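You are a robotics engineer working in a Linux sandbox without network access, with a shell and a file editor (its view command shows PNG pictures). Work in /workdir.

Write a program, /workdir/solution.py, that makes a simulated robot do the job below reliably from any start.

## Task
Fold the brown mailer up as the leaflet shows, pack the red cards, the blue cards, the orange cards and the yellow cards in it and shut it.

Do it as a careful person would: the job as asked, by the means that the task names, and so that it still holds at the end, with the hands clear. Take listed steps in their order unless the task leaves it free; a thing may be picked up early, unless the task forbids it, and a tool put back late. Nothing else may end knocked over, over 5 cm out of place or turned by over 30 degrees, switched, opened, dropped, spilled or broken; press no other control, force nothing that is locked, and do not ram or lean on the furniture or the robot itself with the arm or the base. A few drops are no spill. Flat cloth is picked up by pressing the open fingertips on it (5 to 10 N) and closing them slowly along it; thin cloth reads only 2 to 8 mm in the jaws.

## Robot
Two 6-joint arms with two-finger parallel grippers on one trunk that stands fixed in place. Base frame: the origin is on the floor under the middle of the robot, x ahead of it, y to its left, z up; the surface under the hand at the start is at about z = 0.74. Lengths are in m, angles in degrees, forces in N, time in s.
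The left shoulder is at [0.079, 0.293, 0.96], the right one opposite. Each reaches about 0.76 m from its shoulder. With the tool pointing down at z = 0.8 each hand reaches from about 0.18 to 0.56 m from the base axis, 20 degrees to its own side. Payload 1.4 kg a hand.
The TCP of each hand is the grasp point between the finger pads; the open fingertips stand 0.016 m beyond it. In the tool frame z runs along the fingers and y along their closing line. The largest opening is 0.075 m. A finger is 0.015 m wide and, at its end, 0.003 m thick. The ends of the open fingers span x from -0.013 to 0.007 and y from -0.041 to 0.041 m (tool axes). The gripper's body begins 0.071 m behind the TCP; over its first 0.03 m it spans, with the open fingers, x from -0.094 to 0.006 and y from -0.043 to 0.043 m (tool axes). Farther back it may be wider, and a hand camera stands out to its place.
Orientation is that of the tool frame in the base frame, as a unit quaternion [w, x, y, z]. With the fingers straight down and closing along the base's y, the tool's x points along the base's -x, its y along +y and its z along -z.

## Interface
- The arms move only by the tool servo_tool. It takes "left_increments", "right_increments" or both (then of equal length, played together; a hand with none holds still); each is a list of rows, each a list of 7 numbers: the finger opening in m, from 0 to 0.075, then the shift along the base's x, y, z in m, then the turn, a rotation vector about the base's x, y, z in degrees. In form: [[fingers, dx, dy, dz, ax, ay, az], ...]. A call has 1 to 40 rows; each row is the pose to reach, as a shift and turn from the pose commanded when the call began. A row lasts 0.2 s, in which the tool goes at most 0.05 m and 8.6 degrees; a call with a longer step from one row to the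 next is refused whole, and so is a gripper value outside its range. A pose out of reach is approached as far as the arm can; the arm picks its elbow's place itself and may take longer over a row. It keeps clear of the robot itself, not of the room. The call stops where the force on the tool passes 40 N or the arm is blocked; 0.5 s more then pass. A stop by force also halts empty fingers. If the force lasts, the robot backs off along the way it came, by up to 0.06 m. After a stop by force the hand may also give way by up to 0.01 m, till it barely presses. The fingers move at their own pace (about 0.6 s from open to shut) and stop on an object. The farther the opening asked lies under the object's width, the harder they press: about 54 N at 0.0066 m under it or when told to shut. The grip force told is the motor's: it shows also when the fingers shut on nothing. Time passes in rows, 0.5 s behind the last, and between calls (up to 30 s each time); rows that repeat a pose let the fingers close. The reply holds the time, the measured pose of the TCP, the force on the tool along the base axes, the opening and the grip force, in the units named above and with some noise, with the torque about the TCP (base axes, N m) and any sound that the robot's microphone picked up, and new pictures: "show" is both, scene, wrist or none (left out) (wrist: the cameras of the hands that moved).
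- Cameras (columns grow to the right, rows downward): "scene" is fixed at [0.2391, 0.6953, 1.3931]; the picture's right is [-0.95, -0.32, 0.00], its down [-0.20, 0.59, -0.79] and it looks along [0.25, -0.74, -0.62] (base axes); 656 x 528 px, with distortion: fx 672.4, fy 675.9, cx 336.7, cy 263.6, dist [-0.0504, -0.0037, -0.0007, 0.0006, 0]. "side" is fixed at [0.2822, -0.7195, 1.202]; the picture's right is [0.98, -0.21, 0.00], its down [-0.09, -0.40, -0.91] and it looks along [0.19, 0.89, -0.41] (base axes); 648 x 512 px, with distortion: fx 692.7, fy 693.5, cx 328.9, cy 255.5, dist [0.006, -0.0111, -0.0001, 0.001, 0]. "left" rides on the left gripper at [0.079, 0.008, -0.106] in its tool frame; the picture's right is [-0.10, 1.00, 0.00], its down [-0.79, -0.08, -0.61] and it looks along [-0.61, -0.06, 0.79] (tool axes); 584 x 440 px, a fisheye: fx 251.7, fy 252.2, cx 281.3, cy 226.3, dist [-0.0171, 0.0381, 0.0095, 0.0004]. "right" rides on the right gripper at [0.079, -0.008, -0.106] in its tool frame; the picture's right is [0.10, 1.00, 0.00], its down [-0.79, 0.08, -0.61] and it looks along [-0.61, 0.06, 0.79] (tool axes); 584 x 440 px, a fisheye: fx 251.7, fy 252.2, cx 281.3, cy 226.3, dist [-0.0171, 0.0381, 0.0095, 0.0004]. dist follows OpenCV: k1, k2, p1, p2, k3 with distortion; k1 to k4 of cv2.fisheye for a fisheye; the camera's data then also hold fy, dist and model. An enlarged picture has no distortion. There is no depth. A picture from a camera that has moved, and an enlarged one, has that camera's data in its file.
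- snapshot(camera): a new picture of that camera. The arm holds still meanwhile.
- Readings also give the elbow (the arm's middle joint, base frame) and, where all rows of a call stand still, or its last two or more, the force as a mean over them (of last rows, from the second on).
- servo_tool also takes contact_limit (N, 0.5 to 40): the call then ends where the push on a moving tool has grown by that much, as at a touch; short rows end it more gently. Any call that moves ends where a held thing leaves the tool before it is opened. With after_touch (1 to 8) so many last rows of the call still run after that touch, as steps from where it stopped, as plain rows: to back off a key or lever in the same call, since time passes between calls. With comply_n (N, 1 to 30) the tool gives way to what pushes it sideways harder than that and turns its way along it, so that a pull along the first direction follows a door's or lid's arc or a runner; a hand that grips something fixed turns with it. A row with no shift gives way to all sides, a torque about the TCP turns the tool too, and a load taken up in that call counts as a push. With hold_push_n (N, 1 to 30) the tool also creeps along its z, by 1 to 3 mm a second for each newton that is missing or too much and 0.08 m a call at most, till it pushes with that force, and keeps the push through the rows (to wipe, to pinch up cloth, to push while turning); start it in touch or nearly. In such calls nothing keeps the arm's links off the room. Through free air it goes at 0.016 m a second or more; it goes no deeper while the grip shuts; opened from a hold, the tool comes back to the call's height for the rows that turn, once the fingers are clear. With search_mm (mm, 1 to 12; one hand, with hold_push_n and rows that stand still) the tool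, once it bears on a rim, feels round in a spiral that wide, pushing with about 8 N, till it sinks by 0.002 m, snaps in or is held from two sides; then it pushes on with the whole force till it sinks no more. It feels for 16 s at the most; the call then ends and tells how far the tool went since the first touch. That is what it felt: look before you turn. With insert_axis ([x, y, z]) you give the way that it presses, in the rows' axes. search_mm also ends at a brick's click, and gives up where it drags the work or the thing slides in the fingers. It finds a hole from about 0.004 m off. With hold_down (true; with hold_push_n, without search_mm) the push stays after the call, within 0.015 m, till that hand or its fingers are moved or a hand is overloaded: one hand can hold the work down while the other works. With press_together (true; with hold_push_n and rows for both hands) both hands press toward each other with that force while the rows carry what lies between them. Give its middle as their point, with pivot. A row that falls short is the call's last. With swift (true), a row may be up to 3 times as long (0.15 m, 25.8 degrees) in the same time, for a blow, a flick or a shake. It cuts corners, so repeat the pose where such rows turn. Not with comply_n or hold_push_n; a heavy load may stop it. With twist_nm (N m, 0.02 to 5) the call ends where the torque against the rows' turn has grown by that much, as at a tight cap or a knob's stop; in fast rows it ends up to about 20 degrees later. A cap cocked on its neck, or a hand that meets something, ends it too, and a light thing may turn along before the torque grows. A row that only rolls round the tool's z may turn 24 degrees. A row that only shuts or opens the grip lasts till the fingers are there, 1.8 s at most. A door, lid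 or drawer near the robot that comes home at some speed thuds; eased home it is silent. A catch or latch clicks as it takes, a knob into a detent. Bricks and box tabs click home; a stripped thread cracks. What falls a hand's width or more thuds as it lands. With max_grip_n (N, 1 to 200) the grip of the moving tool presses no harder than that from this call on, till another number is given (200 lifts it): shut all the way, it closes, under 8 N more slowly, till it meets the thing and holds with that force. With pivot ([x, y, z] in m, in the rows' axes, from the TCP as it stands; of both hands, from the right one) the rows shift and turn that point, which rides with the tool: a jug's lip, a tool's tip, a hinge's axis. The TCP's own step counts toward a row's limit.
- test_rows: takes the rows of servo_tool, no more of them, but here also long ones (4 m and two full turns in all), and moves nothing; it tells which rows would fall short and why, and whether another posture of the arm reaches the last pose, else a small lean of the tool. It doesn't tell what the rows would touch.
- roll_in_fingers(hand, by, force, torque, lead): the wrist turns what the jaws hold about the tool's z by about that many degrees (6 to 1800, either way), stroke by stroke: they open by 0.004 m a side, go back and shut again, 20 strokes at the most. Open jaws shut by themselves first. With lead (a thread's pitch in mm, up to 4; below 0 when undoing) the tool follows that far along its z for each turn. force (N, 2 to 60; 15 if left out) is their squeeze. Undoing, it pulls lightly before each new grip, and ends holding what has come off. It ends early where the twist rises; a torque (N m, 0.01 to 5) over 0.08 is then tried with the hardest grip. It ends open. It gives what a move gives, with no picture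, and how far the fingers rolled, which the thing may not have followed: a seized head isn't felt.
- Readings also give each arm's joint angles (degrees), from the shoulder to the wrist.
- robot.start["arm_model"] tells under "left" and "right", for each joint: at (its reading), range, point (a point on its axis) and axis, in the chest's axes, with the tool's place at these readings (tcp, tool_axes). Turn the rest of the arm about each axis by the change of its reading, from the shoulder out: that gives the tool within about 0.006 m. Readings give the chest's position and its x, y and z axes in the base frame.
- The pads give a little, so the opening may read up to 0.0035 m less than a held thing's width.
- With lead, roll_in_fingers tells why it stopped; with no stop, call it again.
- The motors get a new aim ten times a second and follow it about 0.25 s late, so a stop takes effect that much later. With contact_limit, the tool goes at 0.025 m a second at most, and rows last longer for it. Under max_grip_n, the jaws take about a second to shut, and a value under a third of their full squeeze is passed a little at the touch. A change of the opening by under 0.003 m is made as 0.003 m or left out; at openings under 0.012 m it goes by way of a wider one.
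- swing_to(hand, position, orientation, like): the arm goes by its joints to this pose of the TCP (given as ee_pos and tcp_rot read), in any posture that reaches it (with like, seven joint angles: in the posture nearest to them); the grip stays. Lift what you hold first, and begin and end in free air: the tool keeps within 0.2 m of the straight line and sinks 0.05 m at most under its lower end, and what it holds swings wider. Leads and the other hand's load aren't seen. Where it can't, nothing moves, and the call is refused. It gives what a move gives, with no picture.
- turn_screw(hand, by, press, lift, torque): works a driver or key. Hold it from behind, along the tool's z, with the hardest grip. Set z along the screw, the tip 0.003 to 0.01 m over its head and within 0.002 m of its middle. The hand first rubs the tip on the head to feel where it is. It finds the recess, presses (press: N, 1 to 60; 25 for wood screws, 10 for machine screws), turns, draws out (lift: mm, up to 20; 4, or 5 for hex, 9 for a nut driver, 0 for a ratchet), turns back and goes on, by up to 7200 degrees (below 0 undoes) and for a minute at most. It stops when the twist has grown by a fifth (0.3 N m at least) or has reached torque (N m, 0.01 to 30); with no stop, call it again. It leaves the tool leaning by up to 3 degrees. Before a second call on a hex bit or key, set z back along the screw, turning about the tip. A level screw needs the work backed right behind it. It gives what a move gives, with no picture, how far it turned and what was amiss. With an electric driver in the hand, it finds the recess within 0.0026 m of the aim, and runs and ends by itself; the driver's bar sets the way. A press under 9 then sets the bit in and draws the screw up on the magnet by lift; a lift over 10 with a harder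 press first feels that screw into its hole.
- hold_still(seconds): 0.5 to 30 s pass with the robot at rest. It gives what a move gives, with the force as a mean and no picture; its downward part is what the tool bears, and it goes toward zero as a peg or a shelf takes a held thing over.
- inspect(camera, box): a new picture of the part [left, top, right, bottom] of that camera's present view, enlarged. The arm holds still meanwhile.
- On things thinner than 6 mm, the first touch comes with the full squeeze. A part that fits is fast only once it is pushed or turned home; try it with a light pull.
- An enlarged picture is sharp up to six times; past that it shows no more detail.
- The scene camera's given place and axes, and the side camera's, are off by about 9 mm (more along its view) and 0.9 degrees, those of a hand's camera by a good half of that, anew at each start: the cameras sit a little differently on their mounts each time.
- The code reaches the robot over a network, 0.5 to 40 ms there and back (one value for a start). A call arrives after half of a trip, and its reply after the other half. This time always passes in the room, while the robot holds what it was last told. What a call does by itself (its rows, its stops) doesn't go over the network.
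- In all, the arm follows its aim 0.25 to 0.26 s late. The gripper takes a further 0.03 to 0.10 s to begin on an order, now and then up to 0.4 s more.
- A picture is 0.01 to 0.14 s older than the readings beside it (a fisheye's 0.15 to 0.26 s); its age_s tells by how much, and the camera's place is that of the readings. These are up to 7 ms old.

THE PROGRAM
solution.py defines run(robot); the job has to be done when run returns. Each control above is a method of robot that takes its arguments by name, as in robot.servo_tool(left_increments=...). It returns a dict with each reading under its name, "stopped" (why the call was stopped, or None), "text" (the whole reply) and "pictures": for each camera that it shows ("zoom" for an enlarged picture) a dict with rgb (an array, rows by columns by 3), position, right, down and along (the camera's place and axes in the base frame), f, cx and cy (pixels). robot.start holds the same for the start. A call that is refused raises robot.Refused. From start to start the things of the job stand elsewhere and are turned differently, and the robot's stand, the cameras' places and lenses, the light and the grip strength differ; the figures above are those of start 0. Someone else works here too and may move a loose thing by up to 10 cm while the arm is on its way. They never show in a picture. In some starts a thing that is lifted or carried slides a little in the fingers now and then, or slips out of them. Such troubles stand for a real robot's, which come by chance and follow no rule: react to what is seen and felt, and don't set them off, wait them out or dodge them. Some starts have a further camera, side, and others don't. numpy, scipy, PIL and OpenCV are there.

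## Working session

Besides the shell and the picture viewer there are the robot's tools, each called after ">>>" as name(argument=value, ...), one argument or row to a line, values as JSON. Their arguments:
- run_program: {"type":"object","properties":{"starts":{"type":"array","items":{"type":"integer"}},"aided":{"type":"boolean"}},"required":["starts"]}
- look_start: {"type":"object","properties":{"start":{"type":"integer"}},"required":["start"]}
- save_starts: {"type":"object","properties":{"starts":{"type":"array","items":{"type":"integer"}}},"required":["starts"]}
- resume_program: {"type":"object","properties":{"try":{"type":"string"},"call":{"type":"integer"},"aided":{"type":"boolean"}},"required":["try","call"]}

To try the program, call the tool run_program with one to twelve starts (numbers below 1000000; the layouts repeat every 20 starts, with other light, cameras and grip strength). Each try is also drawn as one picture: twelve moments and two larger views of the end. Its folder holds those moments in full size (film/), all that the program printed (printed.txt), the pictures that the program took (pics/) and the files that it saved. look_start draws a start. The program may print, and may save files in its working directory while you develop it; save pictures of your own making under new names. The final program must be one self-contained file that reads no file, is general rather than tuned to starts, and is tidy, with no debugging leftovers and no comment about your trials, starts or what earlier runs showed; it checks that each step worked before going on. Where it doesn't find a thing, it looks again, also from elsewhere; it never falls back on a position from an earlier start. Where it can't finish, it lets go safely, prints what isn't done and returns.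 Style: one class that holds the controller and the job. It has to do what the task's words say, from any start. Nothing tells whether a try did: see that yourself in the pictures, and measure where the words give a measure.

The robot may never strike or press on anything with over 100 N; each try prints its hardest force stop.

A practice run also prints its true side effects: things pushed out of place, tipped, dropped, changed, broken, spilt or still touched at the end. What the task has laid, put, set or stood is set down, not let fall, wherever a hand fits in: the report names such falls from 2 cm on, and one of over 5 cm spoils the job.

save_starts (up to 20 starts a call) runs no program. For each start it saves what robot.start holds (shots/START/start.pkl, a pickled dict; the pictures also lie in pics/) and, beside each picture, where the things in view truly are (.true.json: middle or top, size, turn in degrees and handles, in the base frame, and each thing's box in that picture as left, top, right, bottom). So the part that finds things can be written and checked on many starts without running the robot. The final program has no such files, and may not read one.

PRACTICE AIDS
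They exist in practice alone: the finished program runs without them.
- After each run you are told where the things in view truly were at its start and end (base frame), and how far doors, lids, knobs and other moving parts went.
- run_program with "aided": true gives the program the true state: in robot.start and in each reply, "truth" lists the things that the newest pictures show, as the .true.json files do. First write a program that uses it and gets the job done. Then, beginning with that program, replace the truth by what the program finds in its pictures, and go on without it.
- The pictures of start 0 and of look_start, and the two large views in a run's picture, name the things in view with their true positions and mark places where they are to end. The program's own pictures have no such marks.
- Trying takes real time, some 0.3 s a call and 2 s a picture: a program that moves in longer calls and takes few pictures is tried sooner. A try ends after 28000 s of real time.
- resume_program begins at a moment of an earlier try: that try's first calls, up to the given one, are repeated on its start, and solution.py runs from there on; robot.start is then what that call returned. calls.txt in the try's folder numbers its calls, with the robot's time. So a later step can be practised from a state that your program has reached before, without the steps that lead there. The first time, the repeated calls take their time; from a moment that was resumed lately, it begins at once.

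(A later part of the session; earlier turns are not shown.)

```bash
cd /workdir && cat src/00_head.py src/05_vision.py src/08_class.py
```

```text
"""Folds a roll-end mailer, packs four packs of cards in it and shuts it.

Lengths are in mm and angles in degrees, except joint angles (radians). The mailer's frame has its
origin in the middle of the base panel, u toward the lid, v to the left and w up.
"""
import re
from collections import namedtuple
from contextlib import suppress
from functools import partial
from itertools import islice

import cv2
import numpy as np
from scipy.optimize import least_squares, minimize
from scipy.spatial.transform import Rotation

LEFT, RIGHT = 1, -1
HAND = {LEFT: 'left', RIGHT: 'right'}
JOINTS = [0, 1, 3, 4, 5, 6]
U, V, W = np.eye(3)

SERVO_GIVE = np.radians([0.72, 0.72, 0.72, 5.3, 5.3, 5.3])  # per N m
DRIVE_GIVE = np.radians([0.0, 0.04, 0.14, 0.5, 0.5, 0.5])  # per N m, unseen by the encoders
JOINT_LAG = np.radians([0.12, 0.3, 0.25, 0.2, 0.23, 0.14])  # from friction
BACKLASH = np.radians([0.12, 0, 0, 0, 0, 0])
LINK_WEIGHT = 9.81 * np.array([0.2, 1.47, 0.98, 0.47, 0.40, 0.75])
TIP = np.array([-3.0, 0.0, 16.0])
CORNER = np.array([3.0, 0.0, 16.0])  # of the fingertip, on the camera's side
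# Balls that hold the gripper's body and its camera: x, y, z in the tool's frame, and the radius.
BULK = np.array([(90, 0, -118, 18), (45, 0, -125, 8), (-44, 0, -105, 28), (-44, 0, -135, 28), (-88, 0, -66, 10),
                 (-3, 38, -85, 10), (-3, -38, -85, 10), (-78, 35, -88, 10), (-78, -35, -88, 10)], float)
JOINT_MARGIN = np.radians([6, 6, 20, 6, 6, 6])
HALF = 1.5  # half the card's thickness
COLOURS = 'red', 'blue', 'orange', 'yellow'
PACK = np.array([34, 22.5, 9])  # half of a pack's size
TILTS = 22, 30, 10, 37, 0, -12  # of the hand along a pack that it takes
DRAG_TILTS = (0, 25, 0), (0, 42, 0), (0, 25, 70), (-35, 20, 90), (20, 52, 0), (-20, 52, 25), (35, 25, 0), (50, 30, 0)
PACKING_TILTS = 22, 28, 16  # of the hand, that keep it clear of the box's side walls
REACHES = 16, 12, 8, 6, 4, 3, 2, 2  # pixels searched for an edge, round by round
OUTLINE = 0.55  # the evidence of an edge that shows only as card against table
TABLE = 740.0
CELL = 4.0
GRID = np.stack(np.meshgrid(np.arange(80, 880, CELL), np.arange(-520, 520, CELL), TABLE, indexing='ij'), -1)[:, :, 0]
WORKTOP = GRID[50:140, 50:190]
GREEN = -0.04, 0.11, 100  # how red, how yellow and how bright the table top is

# Where a hand looks at the flat blank from: x, y, height, and how it leans out, ahead and swings.
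LOOKOUTS = [(360, 230, 130, 40, 10, 0), (400, 160, 110, 0, -25, -55), (290, 0, 130, -15, -15, -55),
            (290, -30, 160, 0, 42, 0), (290, 150, 160, -25, 42, 0), (360, 160, 110, 55, 42, 30),
            (330, 80, 110, 0, -25, 115), (480, 80, 160, -15, 5, 115), (380, 120, 140, 0, 20, 80),
            (440, 230, 110, -25, 42, 60), (440, 270, 170, 0, 15, 0), (300, 290, 170, 0, 5, 0)]

View = namedtuple('View', 'picture maps eye play')
Way = namedtuple('Way', 'pose grip push at', defaults=[np.zeros(3), TIP])
Fit = namedtuple('Fit', 'score box angles')
Panel = namedtuple('Panel', 'parent axis point outline')


def sin(a):
    return np.sin(np.radians(a))


def cos(a):
    return np.cos(np.radians(a))


def unit(v):
    return np.asarray(v, float) / np.linalg.norm(v)


def rot(v):
    return cv2.Rodrigues(np.asarray(v, float))[0]


def turn(axis, angle):
    return rot(np.asarray(axis) * np.radians(angle))


def rotvec(R):
    return Rotation.from_matrix(R).as_rotvec()


def pose(R, p):
    T = np.eye(4)
    T[:3, :3], T[:3, 3] = R, p
    return T


def inv(T):
    return pose(T[:3, :3].T, -T[:3, :3].T @ T[:3, 3])


def hinge(axis, point, radians):
    R = rot(np.asarray(axis) * radians)
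    return pose(R, point - R @ point)


def apply(T, P):
    return np.asarray(P, float) @ T[:3, :3].T + T[:3, 3]


def blend(A, B, t):
    R = rot(t * rotvec(B[:3, :3] @ A[:3, :3].T)) @ A[:3, :3]
    return pose(R, A[:3, 3] + t * (B[:3, 3] - A[:3, 3]))


def lean(side, out=0.0, ahead=0.0, swing=0.0):
    """Fingers down and camera toward the robot; the wrist then leans `out` to its side, the fingers
    point `ahead`, and the camera swings outward about the upright."""
    return turn(W, -side * swing) @ turn(U, -side * out) @ turn(V, 180 - ahead)


def inside(outline, P):
    x, y = P[:, 0, None], P[:, 1, None]
    a, b = outline, np.roll(outline, -1, 0)
    cross = (b[:, 0] - a[:, 0]) * (y - a[:, 1]) / (b[:, 1] - a[:, 1] + 1e-12) + a[:, 0]
    return (((a[:, 1] > y) != (b[:, 1] > y)) & (x < cross)).sum(1) % 2 == 1


def finger_points(grip, which=(1, -1)):
    """Points on the fingers' faces, in the tool's frame."""
    h = np.r_[np.arange(0, 40, 1.0), np.arange(40, 79, 3.0)][:, None]
    back = np.interp(h, [0, 48, 60, 66], [-9, -50, -72, -92])
    x = back + (3.5 - back) * np.linspace(0, 1, 7)
    thick = np.interp(h, [0, 26, 65], [2.5, 7, 23])
    faces = [np.broadcast_arrays(x, k * (grip / 2 + t), TIP[2] - h) for k in which for t in (0, thick)]
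    return np.concatenate([np.stack(f, -1).reshape(-1, 3) for f in faces])


def blank_panels():
    panels = {}

    def add(name, parent, axis, point, outline):
        panels[name] = Panel(parent, axis, np.array(point, float), np.array(outline, float))

    def mirror(points):
        return [(u, -v) for u, v in points][::-1]

    notch = [(-121.7 + 11 * cos(a), 11 * sin(a)) for a in np.linspace(90, -90, 7)]
    corner = [(278 + 20 * cos(a), 57 + 20 * sin(a)) for a in np.linspace(0, 90, 5)] + [(246.6, 77)]
    ear = [(67.3, 90), (120, 90), (117, 126), (104, 148.7), (71, 148.7), (67.3, 145)]
    half = [(61.2, 158.1), (58.5, 213.2), (46, 213.2), (43.5, 216.6), (24, 216.6), (21.5, 213.2)]
    wing = [(124, 82), (240, 82), (224, 130), (177, 130), (160, 122.3), (143, 111), (131, 98)]
    add('base', None, V, (0, 0, 0), [(-64, -93.3), (64, -93.3), (64, 93.3), (-64, 93.3)])
    add('front', 'base', V, (-64, 0, 0), [(-64, -90), (-64, 90), (-121.7, 90)] + notch + [(-121.7, -90)])
    add('back', 'base', -V, (64, 0, 0), [(64, -90), (122.3, -90), (122.3, 90), (64, 90)])
    add('lid', 'back', -V, (122.3, 0, 0), [(122.3, -82), (246.6, -82), (246.6, 82), (122.3, 82)])
    add('flap', 'lid', -V, (246.6, 0, 0), mirror(corner) + corner)
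    for s in HAND:
        for name, parent, v, outline in (
                ('back ear', 'back', 90, ear),
                ('front ear', 'front', 90, [(-u, v) for u, v in ear][::-1]),
                ('outer', 'base', 93.3, [(-65.5, 93.3), (65.5, 93.3), (65.5, 151.3), (-65.5, 151.3)]),
                ('top', ('outer', s), 151.3, [(-61.5, 151.3), (61.5, 151.3), (61.2, 158.1), (-61.2, 158.1)]),
                ('inner', ('top', s), 158.1, half + [(-u, v) for u, v in half][::-1]),
                ('wing', 'lid', 82, wing)):
            add((name, s), parent, s * U, (0, s * v, 0), outline if s > 0 else mirror(outline))
    return panels


PANELS = blank_panels()
BUILT = {**dict.fromkeys(list(PANELS)[1:], 90.0), 'lid': -72.0}


def panel_poses(angles):
    """Where each panel's flat coordinates lie in the mailer's frame, for these crease angles."""
    poses = {None: np.eye(4)}
    for name, p in PANELS.items():
        poses[name] = poses[p.parent] @ hinge(p.axis, p.point, np.radians(angles.get(name, 0)))
    return poses


def rim(outline, step=5):
    """Points along an outline, and the outward direction at each."""
    points, normals = [], []
    for a, b in zip(outline, np.roll(outline, -1, 0)):
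        count = max(1, round(np.linalg.norm(b - a) / step))
        normal = unit([b[1] - a[1], a[0] - b[0]])
        points += [a + (b - a) * (i + 0.5) / count for i in range(count)]
        normals += [-normal if inside(outline, ((a + b) / 2 + normal)[None])[0] else normal] * count
    return np.c_[points, np.zeros(len(points))], np.c_[normals, np.zeros(len(points))]


RIM, RIM_OUT = map(np.concatenate, zip(*(rim(p.outline) for p in PANELS.values())))
RIM_PANEL = np.concatenate([[i] * len(rim(p.outline)[0]) for i, p in enumerate(PANELS.values())])


def frames(box, angles):
    poses = panel_poses(angles)
    return box @ np.array([poses[name] for name in PANELS])


def carried(poses, P):
    return np.einsum('nij,nj->ni', poses[:, :3, :3], P) + poses[:, :3, 3]


def first_hit(poses, eye, P, own):
    """How far behind each point the ray from the eye meets a panel other than the point's own."""
    behind = np.full(len(P), np.inf)
    for i, (T, panel) in enumerate(zip(poses, PANELS.values())):
        e, Q = apply(inv(T), eye), apply(inv(T), P)
        t = e[2] / (e[2] - Q[:, 2] + 1e-9)
        hit = e + t[:, None] * (Q - e)
        near = np.flatnonzero((own != i) & (t > 0) & (hit[:, :2] > panel.outline.min(0)).all(1) & (hit[:, :2] < panel.outline.max(0)).all(1))
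        near = near[inside(panel.outline, hit[near])]
        behind[near] = np.minimum(behind[near], (t[near] - 1) * np.linalg.norm(Q[near] - e, axis=1))
    return behind


def visible_rim(poses, eye, panels):
    """Of these panels' faces toward the eye, the rim points that show: their numbers and flat coordinates."""
    index = np.flatnonzero(np.isin(RIM_PANEL, panels))
    own = RIM_PANEL[index]
    T = poses[own]
    facing = ((eye - carried(T, RIM[index])) * T[:, :3, 2]).sum(1) / np.linalg.norm(eye - carried(T, RIM[index]), axis=1)
    flat = RIM[index] + HALF * np.sign(facing)[:, None] * W
    shows = (np.abs(facing) > 0.15) & (first_hit(poses, eye, carried(T, flat - 3.5 * RIM_OUT[index]), own) > 0)
    for beyond in (1, 3):
        shows &= first_hit(poses, eye, carried(T, RIM[index] + beyond * RIM_OUT[index]), own) > 2.5
    return index[shows], flat[shows]


def project(picture, P):
    """The pixels of points in the camera's frame."""
    fisheye = picture.get('model') == 'fisheye'
    radius = np.hypot(P[..., 0], P[..., 1]) + 1e-9
    angle = np.minimum(np.arctan2(radius, P[..., 2]), 1.4 if fisheye else 0.85)
    t = angle if fisheye else np.tan(angle)
    t = t * np.polyval([*list(picture.get('dist', []))[:4 if fisheye else 2][::-1], 1], t * t)
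    focal = picture['f'], picture.get('fy', picture['f'])
    return P[..., :2] * (t / radius)[..., None] * focal + (picture['cx'], picture['cy'])


def sample(image, pixels):
    return cv2.remap(image, np.float32(pixels), None, cv2.INTER_LINEAR).astype(np.float32)


def camera_pose(picture):
    axes = Rotation.from_matrix(np.c_[picture['right'], picture['down'], picture['along']])
    return pose(axes.as_matrix(), 1000 * np.array(picture['position']))


def materials(picture):
    """A picture's masks of card, table and paper and of the packs' colours, and its shade and hue.
    The green table top tells the camera's colour cast."""
    r, g, b = cv2.GaussianBlur(picture['rgb'].astype(np.float32), (0, 0), 0.7).transpose(2, 0, 1)
    red, yellow = (r - g) / (r + g + 8), (g - b) / (g + b + 8)
    top = sample(np.dstack([red, yellow, g]), project(picture, apply(inv(camera_pose(picture)), WORKTOP)))
    green = top[(top[..., 0] < 0.005) & (np.abs(top[..., 1] - 0.1) < 0.055) & (top[..., 2] > 50)] - GREEN
    cast = np.median(np.r_[green, np.zeros((100, 3))], 0).astype(np.float32)
    red, yellow = red - cast[0], yellow - cast[1]
    orange = (red > np.where(r > 140, 0.16, 0.24)) & (yellow > 0.85 * red) & (yellow > 0.26)
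    masks = dict(card=(red > 0.02) & (red < 0.24) & (yellow > 0.09) & (yellow < 0.22 + 0.9 * red) & (r > 25) & ~orange,
                 table=(red < 0.005) & (yellow > 0.02) & (yellow - red > 0.1) & (g > 25),
                 paper=(np.abs(red - 0.02) < 0.05) & (np.abs(yellow - 0.03) < 0.06) & (g > np.clip(135 + 1.3 * cast[2], 130, 200)),
                 red=(red > 0.2) & (yellow < 0.65 * red), orange=orange,
                 yellow=(red > 0) & (red < 0.16) & (yellow > 0.22 + 0.9 * red),
                 blue=(red < -0.05) & (yellow < -0.04))
    return {'shade': np.dstack([np.log(r + 12), 1.5 * red]), **{name: np.uint8(mask) for name, mask in masks.items()}}


def pixels(view, P):
    return project(view.picture, apply(inv(view.eye), P))


def from_above(view, material, height):
    """A material's mask on the map's grid, at a height over the table."""
    return sample(view.maps[material], pixels(view, GRID + height * W))


def edge_evidence(view, poses, reach, panels=range(len(PANELS))):
    """Searches the picture across each visible rim point for the end of a plain card face. Gives the
    points' numbers and flat coordinates, their pixels and normals, and the evidence in half pixels."""
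    index, flat = visible_rim(poses, view.eye[:3, 3], panels)
    T, out = poses[RIM_PANEL[index]], RIM_OUT[index]
    at, along, beyond = (pixels(view, carried(T, flat + d)) for d in (0, np.cross(out, W), out))
    normal = (along - at)[:, ::-1] * (1, -1)
    normal *= (np.sign((normal * (beyond - at)).sum(1)) / (np.linalg.norm(normal, axis=1) + 1e-9))[:, None]
    lines = at[:, None] + np.arange(-reach - 7, reach + 1.1, 0.5)[:, None] * normal[:, None]
    if not len(at):
        return index, flat, at, normal, np.zeros((0, 4 * reach + 1))
    shade, card, table = (sample(view.maps[name], lines) for name in ('shade', 'card', 'table'))
    step = np.linalg.norm(shade[:, 4:] - shade[:, :-4], axis=2)
    rough = np.max([step[:, i:i - 12] for i in range(7)], 0)
    evidence = np.tanh(np.maximum(0, step[:, 12:] - 1.2 * rough - 0.02) / 0.2)
    evidence = np.maximum(evidence, OUTLINE * card[:, 10:-6] * table[:, 16:])
    return index, flat, at, normal, (evidence - 0.3) * card[:, 8:-8] - 0.5 * table[:, 8:-8]


def support(views, box, angles, panels=range(len(PANELS)), reach=1):
    """For each rim point that the views should show, how well they do."""
    poses = frames(box, angles)
    return np.concatenate([edge_evidence(view, poses, reach, panels)[4].max(1) for view in views])


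def agreement(views, box, angles):
    """The share of the mailer's edges that the views show, less much for each that has bare table in its place."""
    evidence = support(views, box, angles)
    return ((evidence > 0.2).sum() - 6 * (evidence < -0.4).sum()) / max(1, len(evidence))


def nudged(T, x):
    return T @ pose(rot(np.radians(x[3:])), x[:3])


def refine(views, box, angles, play, loose, reaches):
    """Fits the mailer's place, the crease angles in `loose` and the cameras' poses to the pictures' edges.
    `play` and `loose` tell how far each may be off; gives all three anew."""
    spread = np.r_[play, list(loose.values()), np.ravel([np.repeat(view.play, 3) for view in views])]
    first = 3 + len(loose)

    def state(x):
        x = x * spread
        return (nudged(box, np.r_[x[:2], 0, 0, 0, x[2]]), {**angles, **{n: angles.get(n, 0) + d for n, d in zip(loose, x[3:])}},
                [view._replace(eye=nudged(view.eye, d)) for view, d in zip(views, x[first:].reshape(-1, 6))])

    def offsets(x, matches):
        *mailer, seen = state(x)
        poses = frames(*mailer)
        return np.concatenate([((pixels(view, carried(poses[own], flat)) - target) * normal).sum(1)
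                               for view, (own, flat, target, normal) in zip(seen, matches)])

    x = np.zeros(len(spread))
    for reach in reaches:
        *mailer, seen = state(x)
        matches = []
        for view in seen:
            index, flat, at, normal, evidence = edge_evidence(view, frames(*mailer), reach)
            shifts = np.linspace(-reach, reach, evidence.shape[1])
            peak = shifts[(evidence - 0.3 * np.abs(shifts) / reach).argmax(1)]
            weights = np.maximum(0, evidence) ** 2 * (np.abs(shifts - peak[:, None]) <= 1.5)
            good = weights.max(1) > 0.01
            target = at[good] + normal[good] * (weights[good] @ shifts / weights[good].sum(1))[:, None]
            matches.append((RIM_PANEL[index[good]], flat[good], target, normal[good]))
        error = offsets(x, matches)
        J = np.array([offsets(x + d, matches) - error for d in 1e-4 * np.eye(len(x))]).T / 1e-4
        step, scale = np.zeros(len(x)), max(0.7, reach / 4)
        for _ in range(6):
            weights = 0.4 / scale ** 2 / (1 + ((error + J @ step) / scale) ** 2) ** 1.5
            step = -np.linalg.solve(J.T @ (J * weights[:, None]) + np.eye(len(x)), J.T @ (weights * error) + x)
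        x += step
    return state(x)


def footprint(outlines):
    """A mask on the map's grid of what the hulls of these sets of points cover."""
    mask = np.zeros(GRID.shape[:2], np.uint8)
    for outline in outlines:
        cells = (np.asarray(outline)[:, 1::-1] - GRID[0, 0, 1::-1]) / CELL
        cv2.fillConvexPoly(mask, cv2.convexHull(np.int32(np.round(16 * cells))), 1, shift=4)
    return mask


def panel_corners(box, angles):
    return [apply(T, np.c_[p.outline, np.zeros(len(p.outline))]) for T, p in zip(frames(box, angles), PANELS.values())]


def grown(mask, by):
    """The mask grown by so many mm, or shrunk where that is below zero."""
    if by < 0:
        return ~grown(mask == 0, -by)
    return cv2.distanceTransform(np.uint8(mask == 0), cv2.DIST_L2, 5) <= by / CELL


def find_shape(views, box, angles, turns, within):
    """The mailer's rough place near the given one, from its shape against the table."""
    row, column = np.int32(np.round((box[:2, 3] - GRID[0, 0, :2]) / CELL))
    n = int(within / CELL)
    seen = [np.pad(from_above(view, 'card', 2) - from_above(view, 'table', 2), n) for view in views]
    best = -np.inf, None
    for angle in turns:
        turned, scores = nudged(box, [0, 0, 0, 0, 0, angle]), 0
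        for view, image in zip(views, seen):
            eye = view.eye[:3, 3]
            shape = footprint([eye + (P - eye) * (eye[2] - TABLE - 2) / np.maximum(eye[2] - P[:, 2:], 30) for P in panel_corners(turned, angles)])
            template = 0.4 * shape + 0.6 * (shape > grown(shape, -28)) - (grown(shape, 28) > shape)
            scores = scores + cv2.matchTemplate(image, np.float32(template), cv2.TM_CCORR)
        if scores.max() > best[0]:
            shift = CELL * (np.array(np.unravel_index(scores.argmax(), scores.shape)) - n)
            best = scores.max(), pose(np.eye(3), [*shift, 0]) @ turned
    return best[1]


def family(name):
    """The numbers of a panel and of all that hang on it."""
    return [list(PANELS).index(name)] + [i for child, p in PANELS.items() if p.parent == name for i in family(child)]


def scan_crease(views, box, angles, name, lowest, highest):
    """The angle of a crease at which the pictures show its panels' edges best."""
    tried = np.arange(lowest, highest + 1, 2.5)
    scores = [support(views, box, {**angles, name: a}, family(name), 2).sum() for a in tried]
    return tried[np.argmax(scores - 0.03 * np.abs(tried - angles.get(name, 0)))]


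def pack_corners(T):
    return apply(T, PACK * [(x, y, z) for z in (1, -1) for x, y in ((1, 1), (1, -1), (-1, -1), (-1, 1))])


def covered(packs, margin=0):
    return grown(footprint(map(pack_corners, packs)), margin)


def pack_pixels(views, colour, T):
    """Of the pixels that a pack at that pose covers: how many have its colour, its label's, and a wrong one."""
    counts = np.zeros(3)
    for view in views:
        hull = cv2.convexHull(np.float32(pixels(view, pack_corners(T))))[:, 0]
        low = np.maximum(np.int32(hull.min(0)) - 2, 0)
        window = np.s_[low[1]:max(0, int(hull[:, 1].max()) + 3), low[0]:max(0, int(hull[:, 0].max()) + 3)]
        part = {name: image[window] for name, image in view.maps.items()}
        wrong = 0.3 * part['card'] + sum(part[name] for name in ('table', *COLOURS) if name != colour)
        if wrong.size:
            mask = cv2.fillConvexPoly(np.zeros(wrong.shape, np.uint8), np.int32(16 * (hull - low)), 255, cv2.LINE_AA, 4) / 255
            counts += [(mask * image).sum() for image in (part[colour], part['paper'], wrong)]
    return counts


def find_pack(views, colour, where):
    """The pose of the pack of that colour that lies flat within a mask of the map, or None."""
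    tint, label = (sum(from_above(view, name, 18) for view in views) for name in (colour, 'paper'))
    tint, label = cv2.GaussianBlur(tint, (0, 0), 4), cv2.GaussianBlur(label, (0, 0), 2.5)
    likely = where * (tint + np.minimum(tint, label))
    spot = GRID[np.unravel_index(likely.argmax(), likely.shape)] + PACK[2] * W

    def at(x):
        return pose(turn(W, 2 * x[2]), spot + [x[0], x[1], 0])

    fits = [minimize(lambda x: pack_pixels(views, colour, at(x)) @ (-1, -0.7, 1), start, method='Nelder-Mead',
                     options=dict(initial_simplex=start + np.r_[np.zeros((1, 3)), 7 * np.eye(3)], xatol=0.2, fatol=2))
            for start in np.outer([0, 30, 60], W)]
    T = at(min(fits, key=lambda fit: fit.fun).x)
    tint, label, wrong = pack_pixels(views, colour, T)
    return T if tint > max(100, 1.2 * wrong, 0.4 * label) else None


def on_map(image, P):
    cells = np.clip(np.round((P[..., :2] - GRID[0, 0, :2]) / CELL).astype(int), 0, np.array(image.shape) - 1)
    return image[cells[..., 0], cells[..., 1]]


class Setback(Exception):
    """A step did not work and trying again did not help."""


class Stopped(Setback):
    """A move ended before its last way point."""
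```

```bash
cd /workdir && cat src/10_arm.py src/20_look.py
```

```text
class MailerPacker:
    def __init__(self, robot):
        self.robot = robot
        self.reading = robot.start
        self.arm = {s: self.load_arm(s) for s in HAND}
        self.mount = {s: inv(self.read_pose(s)) @ camera_pose(self.reading['pictures'][HAND[s]]) for s in HAND}
        self.trim = {s: np.zeros(12) for s in HAND}
        self.stand = np.eye(4)
        self.aim = {s: self.read_pose(s) for s in HAND}
        self.goal = {s: Way(self.tool(s), 1000 * self.reading[HAND[s] + '_grip_width'], np.zeros(3)) for s in HAND}
        self.drive = {s: (self.joints(s), np.zeros(6)) for s in HAND}
        self.box = np.eye(4)
        self.angles = {}
        self.last_fit = Fit(0.7, self.box, {})
        self.locked = {}
        self.packs = {}
        self.packed = {}
        self.heard = []

    # ---- Kinematics ----

    def load_arm(self, s):
        start = self.robot.start
        model = start['arm_model'][HAND[s]]
        chest = pose(np.array(start['chest axes']).T, 1000 * np.array(start['chest position']))
        axes = Rotation.from_matrix(np.array(model['tool_axes']).T).as_matrix()
        return dict(at=np.radians(model['at'])[JOINTS], range=np.radians(model['range'])[JOINTS],
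                    point=apply(chest, 1000 * np.array(model['point'])[JOINTS]),
                    axis=np.array([unit(model['axis'][i]) for i in JOINTS]) @ chest[:3, :3].T,
                    tool=chest @ pose(axes, 1000 * np.array(model['tcp'])))

    def chain(self, s, q):
        """The tool's pose, and a point on and the axis of each joint."""
        arm, T, points, axes = self.arm[s], np.eye(4), [], []
        for point, axis, angle in zip(arm['point'], arm['axis'], q - arm['at']):
            points.append(T[:3, :3] @ point + T[:3, 3])
            axes.append(T[:3, :3] @ axis)
            T = T @ hinge(axis, point, angle)
        return T @ arm['tool'], np.array(points), np.array(axes)

    def solve(self, s, target, q):
        """The joint angles near q that put the tool at the target, and whether they do."""
        q = np.array(q, float)
        for _ in range(50):
            T, points, axes = self.chain(s, q)
            error = np.r_[(target[:3, 3] - T[:3, 3]) / 1000, rotvec(target[:3, :3] @ T[:3, :3].T)]
            if np.abs(error).max() < 2e-5:
                break
            J = np.vstack([np.cross(axes, T[:3, 3] - points).T / 1000, axes.T])
            step = np.linalg.solve(J.T @ J + 1e-5 * np.eye(6), J.T @ error)
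            q += step * min(1, 0.4 / np.abs(step).max())
        return q, np.abs(error).max() < 1e-3

    def weight_torque(self, s, q):
        T, P, axes = self.chain(s, q)
        centres = np.array([P[1], *(P[1:5] + P[2:6]) / 2, apply(T, [-35, 0, -100])])
        arms = np.array([LINK_WEIGHT[i:] @ (centres[i:] - P[i]) for i in range(6)]) / 1000
        return axes[:, 1] * arms[:, 0] - axes[:, 0] * arms[:, 1]

    def slack(self, s, q):
        """How far the joints truly lie from their readings."""
        return np.radians(self.trim[s][:6]) + DRIVE_GIVE * self.weight_torque(s, q)

    def read_pose(self, s):
        w, x, y, z = self.reading[HAND[s] + '_tcp_rot']
        return pose(Rotation.from_quat([x, y, z, w]).as_matrix(), 1000 * np.array(self.reading[HAND[s] + '_ee_pos']))

    def joints(self, s):
        return self.solve(s, self.read_pose(s), np.radians(self.reading[HAND[s] + '_joint angles'])[JOINTS])[0]

    def tool(self, s):
        q = self.joints(s)
        return self.stand @ self.chain(s, q + self.slack(s, q))[0]

    def tip(self, s, point=TIP):
        return apply(inv(self.box) @ self.tool(s), point)

    def load(self, s):
        """The force with which the fingertips push, from how far the joints trail their aims."""
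        q = self.joints(s)
        T, points, axes = self.chain(s, q)
        levers = np.cross(axes, apply(T, TIP) - points) / 1000
        weights = 1 / np.array([3, 3, 3, 1, 1, 1])
        torque = (self.solve(s, self.aim[s], q)[0] - self.drive[s][1] - q) / SERVO_GIVE
        return self.box[:3, :3].T @ np.linalg.lstsq(levers * weights[:, None], torque * weights, rcond=None)[0]

    def opening(self, s):
        return 1000 * self.reading[HAND[s] + '_grip_width']

    # ---- Motion ----

    def way(self, place, R, grip=0.0, point=TIP, push=(0, 0, 0)):
        """The tool's `point` at a place in the mailer's frame, pushing with a force in N."""
        return Way(self.box @ pose(R, place - R @ point), grip, self.box[:3, :3] @ push)

    def shifted(self, way, shift=(0, 0, 0), grip=None, push=(0, 0, 0)):
        R = self.box[:3, :3]
        return Way(pose(way.pose[:3, :3], way.pose[:3, 3] + R @ shift), way.grip if grip is None else grip, R @ push, way.at)

    def command(self, s, way, q):
        """The pose to ask for so that the soft arm reaches the way point and pushes as it says."""
        q, _ = self.solve(s, inv(self.stand) @ way.pose, q)
        T, points, axes = self.chain(s, q)
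        torque = np.cross(axes, apply(T, way.at) - points) @ way.push / 1000
        wanted = q - self.slack(s, q) + (SERVO_GIVE + DRIVE_GIVE) * torque
        last, lead = self.drive[s]
        self.drive[s] = wanted, np.clip(lead + 2 * (wanted - last), -JOINT_LAG, JOINT_LAG)
        return self.chain(s, sum(self.drive[s]))[0], q

    def move(self, paths, speed=120.0, rest=0, **options):
        """Runs the hands' way points side by side at a speed in mm/s."""
        paths = {s: [self.goal[s]] + (p if isinstance(p, list) else [p]) for s, p in paths.items()}
        rows = {s: [] for s in paths}
        q = {s: self.joints(s) for s in paths}
        for i in range(1, max(map(len, paths.values()))):
            legs = {s: (p[min(i - 1, len(p) - 1)], p[min(i, len(p) - 1)]) for s, p in paths.items()}
            count = max(self.row_count(a, b, speed) for a, b in legs.values())
            for s, (a, b) in legs.items():
                for t in np.arange(1, count + 1) / count:
                    way = Way(blend(a.pose, b.pose, t), *(x + t * (y - x) for x, y in zip(a[1:], b[1:])))
                    aim, q[s] = self.command(s, way, q[s])
                    rows[s].append((aim, way.grip))
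        for s in paths:
            rows[s] += rows[s][-1:] * rest
            self.goal[s] = paths[s][-1]
        self.play(rows, options)

    def settle(self, s, within=1.0):
        """Takes out what the hand lies off its way point, unless something holds it off."""
        def off():
            return np.linalg.norm(self.tip(s) - self.place(self.goal[s]))

        for _ in range(3):
            before, asked = off(), self.aim[s]
            if before < within:
                break
            self.drive[s] = self.joints(s), self.drive[s][1]
            self.aim[s] = reached = self.chain(s, sum(self.drive[s]))[0]
            self.move({s: self.goal[s]}, rest=1)
            self.note('settle', before, off()) if before > 2 else 0
            if off() > max(2, 0.7 * before):
                self.aim[s] = asked @ inv(reached) @ self.aim[s]
                break

    @staticmethod
    def row_count(a, b, speed):
        shift = np.linalg.norm(b.pose[:3, 3] - a.pose[:3, 3]) + 2 * np.linalg.norm(b.push - a.push)
        angle = np.degrees(np.linalg.norm(rotvec(b.pose[:3, :3] @ a.pose[:3, :3].T)))
        return max(1, int(np.ceil(max(5 * shift / speed, angle / min(7, speed / 8), 1.5 * abs(b.grip - a.grip) / speed))))

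    def play(self, rows, options):
        while any(rows.values()):
            rows, increments = self.limit_steps(rows), {}
            for s, path in rows.items():
                start, part = self.aim[s], path[:40]
                increments[HAND[s] + '_increments'] = [
                    np.r_[np.clip(grip, 0, 75) / 1000, (T[:3, 3] - start[:3, 3]) / 1000,
                          np.degrees(rotvec(T[:3, :3] @ start[:3, :3].T))].tolist() for T, grip in part]
                self.aim[s] = part[-1][0]
            self.reading = self.robot.servo_tool(**increments, **options)
            text, done = self.reading['text'], 40
            self.heard += re.findall('click', text)
            if self.reading['stopped']:
                idle = {s: self.aim[s] for s in HAND if s not in rows}
                self.aim = {s: self.read_pose(s) for s in HAND}
                slip = re.search(r'row (\d+).*left the tool', text)
                if not slip:
                    self.goal = {s: Way(self.tool(s), self.goal[s].grip, np.zeros(3)) for s in HAND}
                    raise Stopped(self.reading['stopped'])
                done = max(1, int(slip[1])) - 1
                rows.update({s: [(T, self.goal[s].grip)] * len(rows[-s]) for s, T in idle.items()})
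            elif 'short by' in text:
                self.aim.update({s: self.read_pose(s) for s in rows if re.search(rf'{HAND[s]} hand out of reach.*\b{len(part)} \(', text)})
            rows = {s: path[done:] for s, path in rows.items()}

    def limit_steps(self, rows):
        """Splits the rows that are longer than the robot takes."""
        last, split = {s: self.aim[s] for s in rows}, {s: [] for s in rows}
        for row in zip(*rows.values()):
            steps = [inv(last[s]) @ T for s, (T, _) in zip(rows, row)]
            count = int(max(max(np.linalg.norm(D[:3, 3]) / 45, np.linalg.norm(rotvec(D[:3, :3])) / 0.14) for D in steps)) + 1
            for s, (T, grip) in zip(rows, row):
                split[s] += [(blend(last[s], T, (i + 1) / count), grip) for i in range(count)]
                last[s] = T
        return split

    def against(self, angles, panel, spot, R, grip=0.0, finger=(1, -1), gap=0.0):
        """The way point with the fingertip behind a spot of a panel's outer face, as deep as lets the
        finger just touch the panel."""
        T = panel_poses(angles)[panel]
        point = TIP + V * np.mean(finger) * grip / 2
        points = (finger_points(grip, finger) - point) @ R.T @ T[:3, :3] + [*spot, 0]
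        depth = points[inside(PANELS[panel].outline, points), 2].max(initial=0)
        return self.way(apply(T, [*spot, -HALF - depth - gap]), R, grip, point)

    # ---- Seeing ----

    def posture(self, s):
        """The joint angles, with the gears' backlash on the side that they last moved from."""
        return self.joints(s) - BACKLASH * self.drive[s][1] / JOINT_LAG

    def eye(self, s, q):
        return nudged(self.stand @ self.chain(s, q + self.slack(s, q))[0] @ self.mount[s], self.trim[s][6:])

    def picture(self, camera):
        picture = self.robot.snapshot(camera=camera)['pictures'][camera]
        return View(picture, materials(picture), camera_pose(picture), (9, 0.9))

    def view(self, s):
        return self.picture(HAND[s])._replace(eye=self.eye(s, self.posture(s)), play=(0.7, 0.2))

    def lookout(self, s, x, y, height, *tilt):
        R = lean(s, *tilt)
        return Way(pose(R, [x, np.clip(self.box[1, 3], -40, 40) + s * y, TABLE + height] - R @ TIP), 75, np.zeros(3))

    def tour(self, lookouts):
        """Takes each hand's camera round the lookouts; gives the hand, its posture and the view of each."""
        shots = []
        self.move({s: self.lookout(s, *lookouts[-1]) for s in HAND})
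        for s in HAND:
            for place in lookouts:
                self.move({s: self.lookout(s, *place)}, speed=160, rest=1)
                shots.append((s, self.posture(s), self.view(s)))
        return shots

    def fit_arms(self, sights):
        """Sets the joints' offsets, the cameras' mounts, the trunk's stand and the blank's place so that
        each posture puts its camera where its picture of the blank was taken from."""
        box, spread = self.box, np.r_[12, 12, 1.2, 5, 0.5, 1, np.tile([1, 1, 1, 2, 2, 2, 4, 4, 5, 0.5, 0.5, 0.5], 2)]

        def errors(x):
            y = x * spread
            self.box = nudged(box, [*y[:2], 0, 0, 0, y[2]])
            self.stand = hinge([*y[4:6], 0], np.array([380, 0, TABLE]), np.radians(1)) @ pose(np.eye(3), y[3] * W)
            self.trim = dict(zip(HAND, y[6:].reshape(2, 12)))
            gaps = [self.mount[s] @ inv(self.box @ seen) @ self.eye(s, q) @ inv(self.mount[s]) for s, q, seen in sights]
            return np.r_[np.ravel([np.r_[D[:3, 3], 3 * np.degrees(rotvec(D[:3, :3]))] for D in gaps]) / 0.6, x]

        fit = least_squares(errors, np.zeros(len(spread)), loss='soft_l1', f_scale=2, max_nfev=15)
        return 0.6 * np.linalg.norm(errors(fit.x)[:6 * len(sights)]) / np.sqrt(1 + 6 * len(sights))

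    def sight(self, view, search):
        """The view with its camera where the flat blank's edges put it, or None if they do not show."""
        if search:
            seen = find_shape([view], self.box, {}, np.arange(-9, 10, 3), 60)
            view = view._replace(eye=self.box @ inv(seen) @ view.eye)
        view, = refine([view._replace(play=(15, 3))], self.box, {}, (0.01,) * 3, {}, REACHES if search else REACHES[2:])[2]
        evidence = support([view], self.box, {})
        return view if (evidence > 0.2).sum() > max(120, 3 * (evidence < -0.15).sum()) else None

    def find_blank(self):
        """Finds the flat blank with the fixed cameras; gives the scene camera's pose in its frame."""
        views = [self.picture(camera) for camera in ('scene', 'side') if camera in self.robot.start['pictures']]
        rough = find_shape(views, pose(np.eye(3), [330, 0, TABLE + HALF]), {}, np.arange(-45, 46, 3), 220)
        self.box, _, views = refine(views, rough, {}, (10, 10, 3), {}, REACHES)
        return inv(self.box) @ views[0].eye

    def calibrate(self):
        """The arms lie some degrees from their readings: measures that against the flat blank, which
        has to lie still meanwhile. Gives the views that it took."""
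        for _ in range(4):
            scene = self.find_blank()
            shots = self.tour(LOOKOUTS)
            self.log('tour', [(s, q, view.picture) for s, q, view in shots])
            still = agreement([self.picture('scene')._replace(eye=self.box @ scene)], self.box, {})
            self.note('still', 100 * still)
            if still < 0.1:
                continue
            for search in (True, False):
                views = [self.sight(view._replace(eye=self.eye(s, q)), search) for s, q, view in shots]
                sights = [(s, q, inv(self.box) @ view.eye) for (s, q, _), view in zip(shots, views) if view]
                error = self.fit_arms(sights)
            self.note('calibration', [sum(t[0] == s for t in sights) for s in HAND], error * 10)
            if error < 1.5 and all(sum(hand == s for hand, *_ in sights) > 6 for s in HAND):
                self.scene = self.box @ scene
                return [view._replace(eye=self.eye(s, q)) for s, q, view in shots]
        raise Setback('the flat blank is not to be seen')

    def survey(self, views):
        """Maps the table, the packs, and how high the other things stand."""
        green, paper = (sum(from_above(view, name, 0) for view in views) for name in ('table', 'paper'))
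        self.table = footprint([GRID[grown(grown(green >= 4, -8), 8)]]) > 0
        self.ground = np.zeros(self.table.shape)
        self.find_packs(views)
        loose = grown(footprint(panel_corners(self.box, {}) + [pack_corners(T) for T in self.packs.values()]), 12)
        other = grown(grown((green < 2) & ~loose & (GRID[..., 0] > GRID[self.table][:, 0].min() + 20), -8), 8)
        leaflet = other & (paper >= 2) & (GRID[..., 0] > 550)
        self.ground = np.max([60 * (other & grown(self.table, -10)), 1.9 * CELL * np.cumsum(leaflet, 0), 125 * (GRID[..., 0] < 175)], 0)
        self.choose_stations()

    def choose_stations(self):
        """The lid is creased near the robot, the back wall where the table bears all of the base, and
        the rest farther out; all as far left as leaves the packs room."""
        x, y, _ = GRID[self.table].T
        middle = np.clip(y[np.abs(x - 480) < 40].max() - 284, -52, 80)
        edge = x[np.abs(y - middle) < 20].min()
        ahead = np.clip(edge + 50, 275, 320), np.clip(edge + 90, 275, 360), 395
        self.near, self.borne, self.far = (pose(np.eye(3), [x, middle, TABLE + HALF]) for x in ahead)
        self.station = self.near

    def find_packs(self, views, colours=COLOURS, within=150):
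        """Finds packs on the table, each near where it was last if that is known. Tells whether all were seen."""
        seen = True
        for colour in (colour for colour in colours if colour not in self.packed):
            near = covered([self.packs[colour]], within) if colour in self.packs else True
            T = find_pack(views, colour, self.table & (self.ground == 0) & near)
            if T is None:
                seen = False
            else:
                self.packs[colour] = T
        return seen

    def match(self, views, box, angles, creases):
        """The mailer's place and crease angles near the expected ones, and how well the views bear them out."""
        angles = {**angles, **self.locked}
        box, _, views = refine(views, box, angles, (8, 8, 3), {}, REACHES[1:6])
        for name in creases:
            expected = angles.get(name, 0)
            angles[name] = scan_crease(views, box, angles, name, expected - max(45, expected), expected + 45)
        box, angles, views = refine(views, box, angles, (3, 3, 1), {name: 3.0 for name in angles if name not in self.locked}, REACHES[3:])
        return Fit(agreement(views, box, angles), box, angles)

    def look(self, *creases, hands=HAND):
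        """Finds the mailer and the packs anew, and measures the creases named."""
        for ahead in (0, 80):
            self.park(*hands, ahead=ahead)
            views = [self.view(s) for s in hands] + [self.picture('scene')._replace(eye=self.scene, play=(1, 0.1))]
            self.log('look', ([(v.picture, v.eye, v.play) for v in views], self.box, dict(self.angles), creases))
            fit = self.match(views, self.box, self.angles, creases)
            for undone in (0, 1, 0.5):
                if fit.score < 0.75 * self.last_fit.score:
                    angles = {name: a + undone * (self.last_fit.angles.get(name, 0) - a) for name, a in self.angles.items()}
                    other = self.match(views, find_shape(views, self.box, angles, np.arange(-36, 37, 3), 140), angles, creases)
                    fit = other if other.score > fit.score + 0.03 else fit
            if np.linalg.norm((fit.box - self.box)[:2, 3]) > 15:
                fit = self.match(views, fit.box, fit.angles, creases)
            self.share = fit.score
            if fit.score > 0.15:
                self.last_fit, self.box, self.angles = fit, fit.box, dict(fit.angles)
                self.find_packs(views)
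                return
            creases = self.loose_creases()
        raise Setback('the mailer is not to be seen')

    def loose_creases(self):
        return [name for name in PANELS if name in self.angles and name not in self.locked]
```

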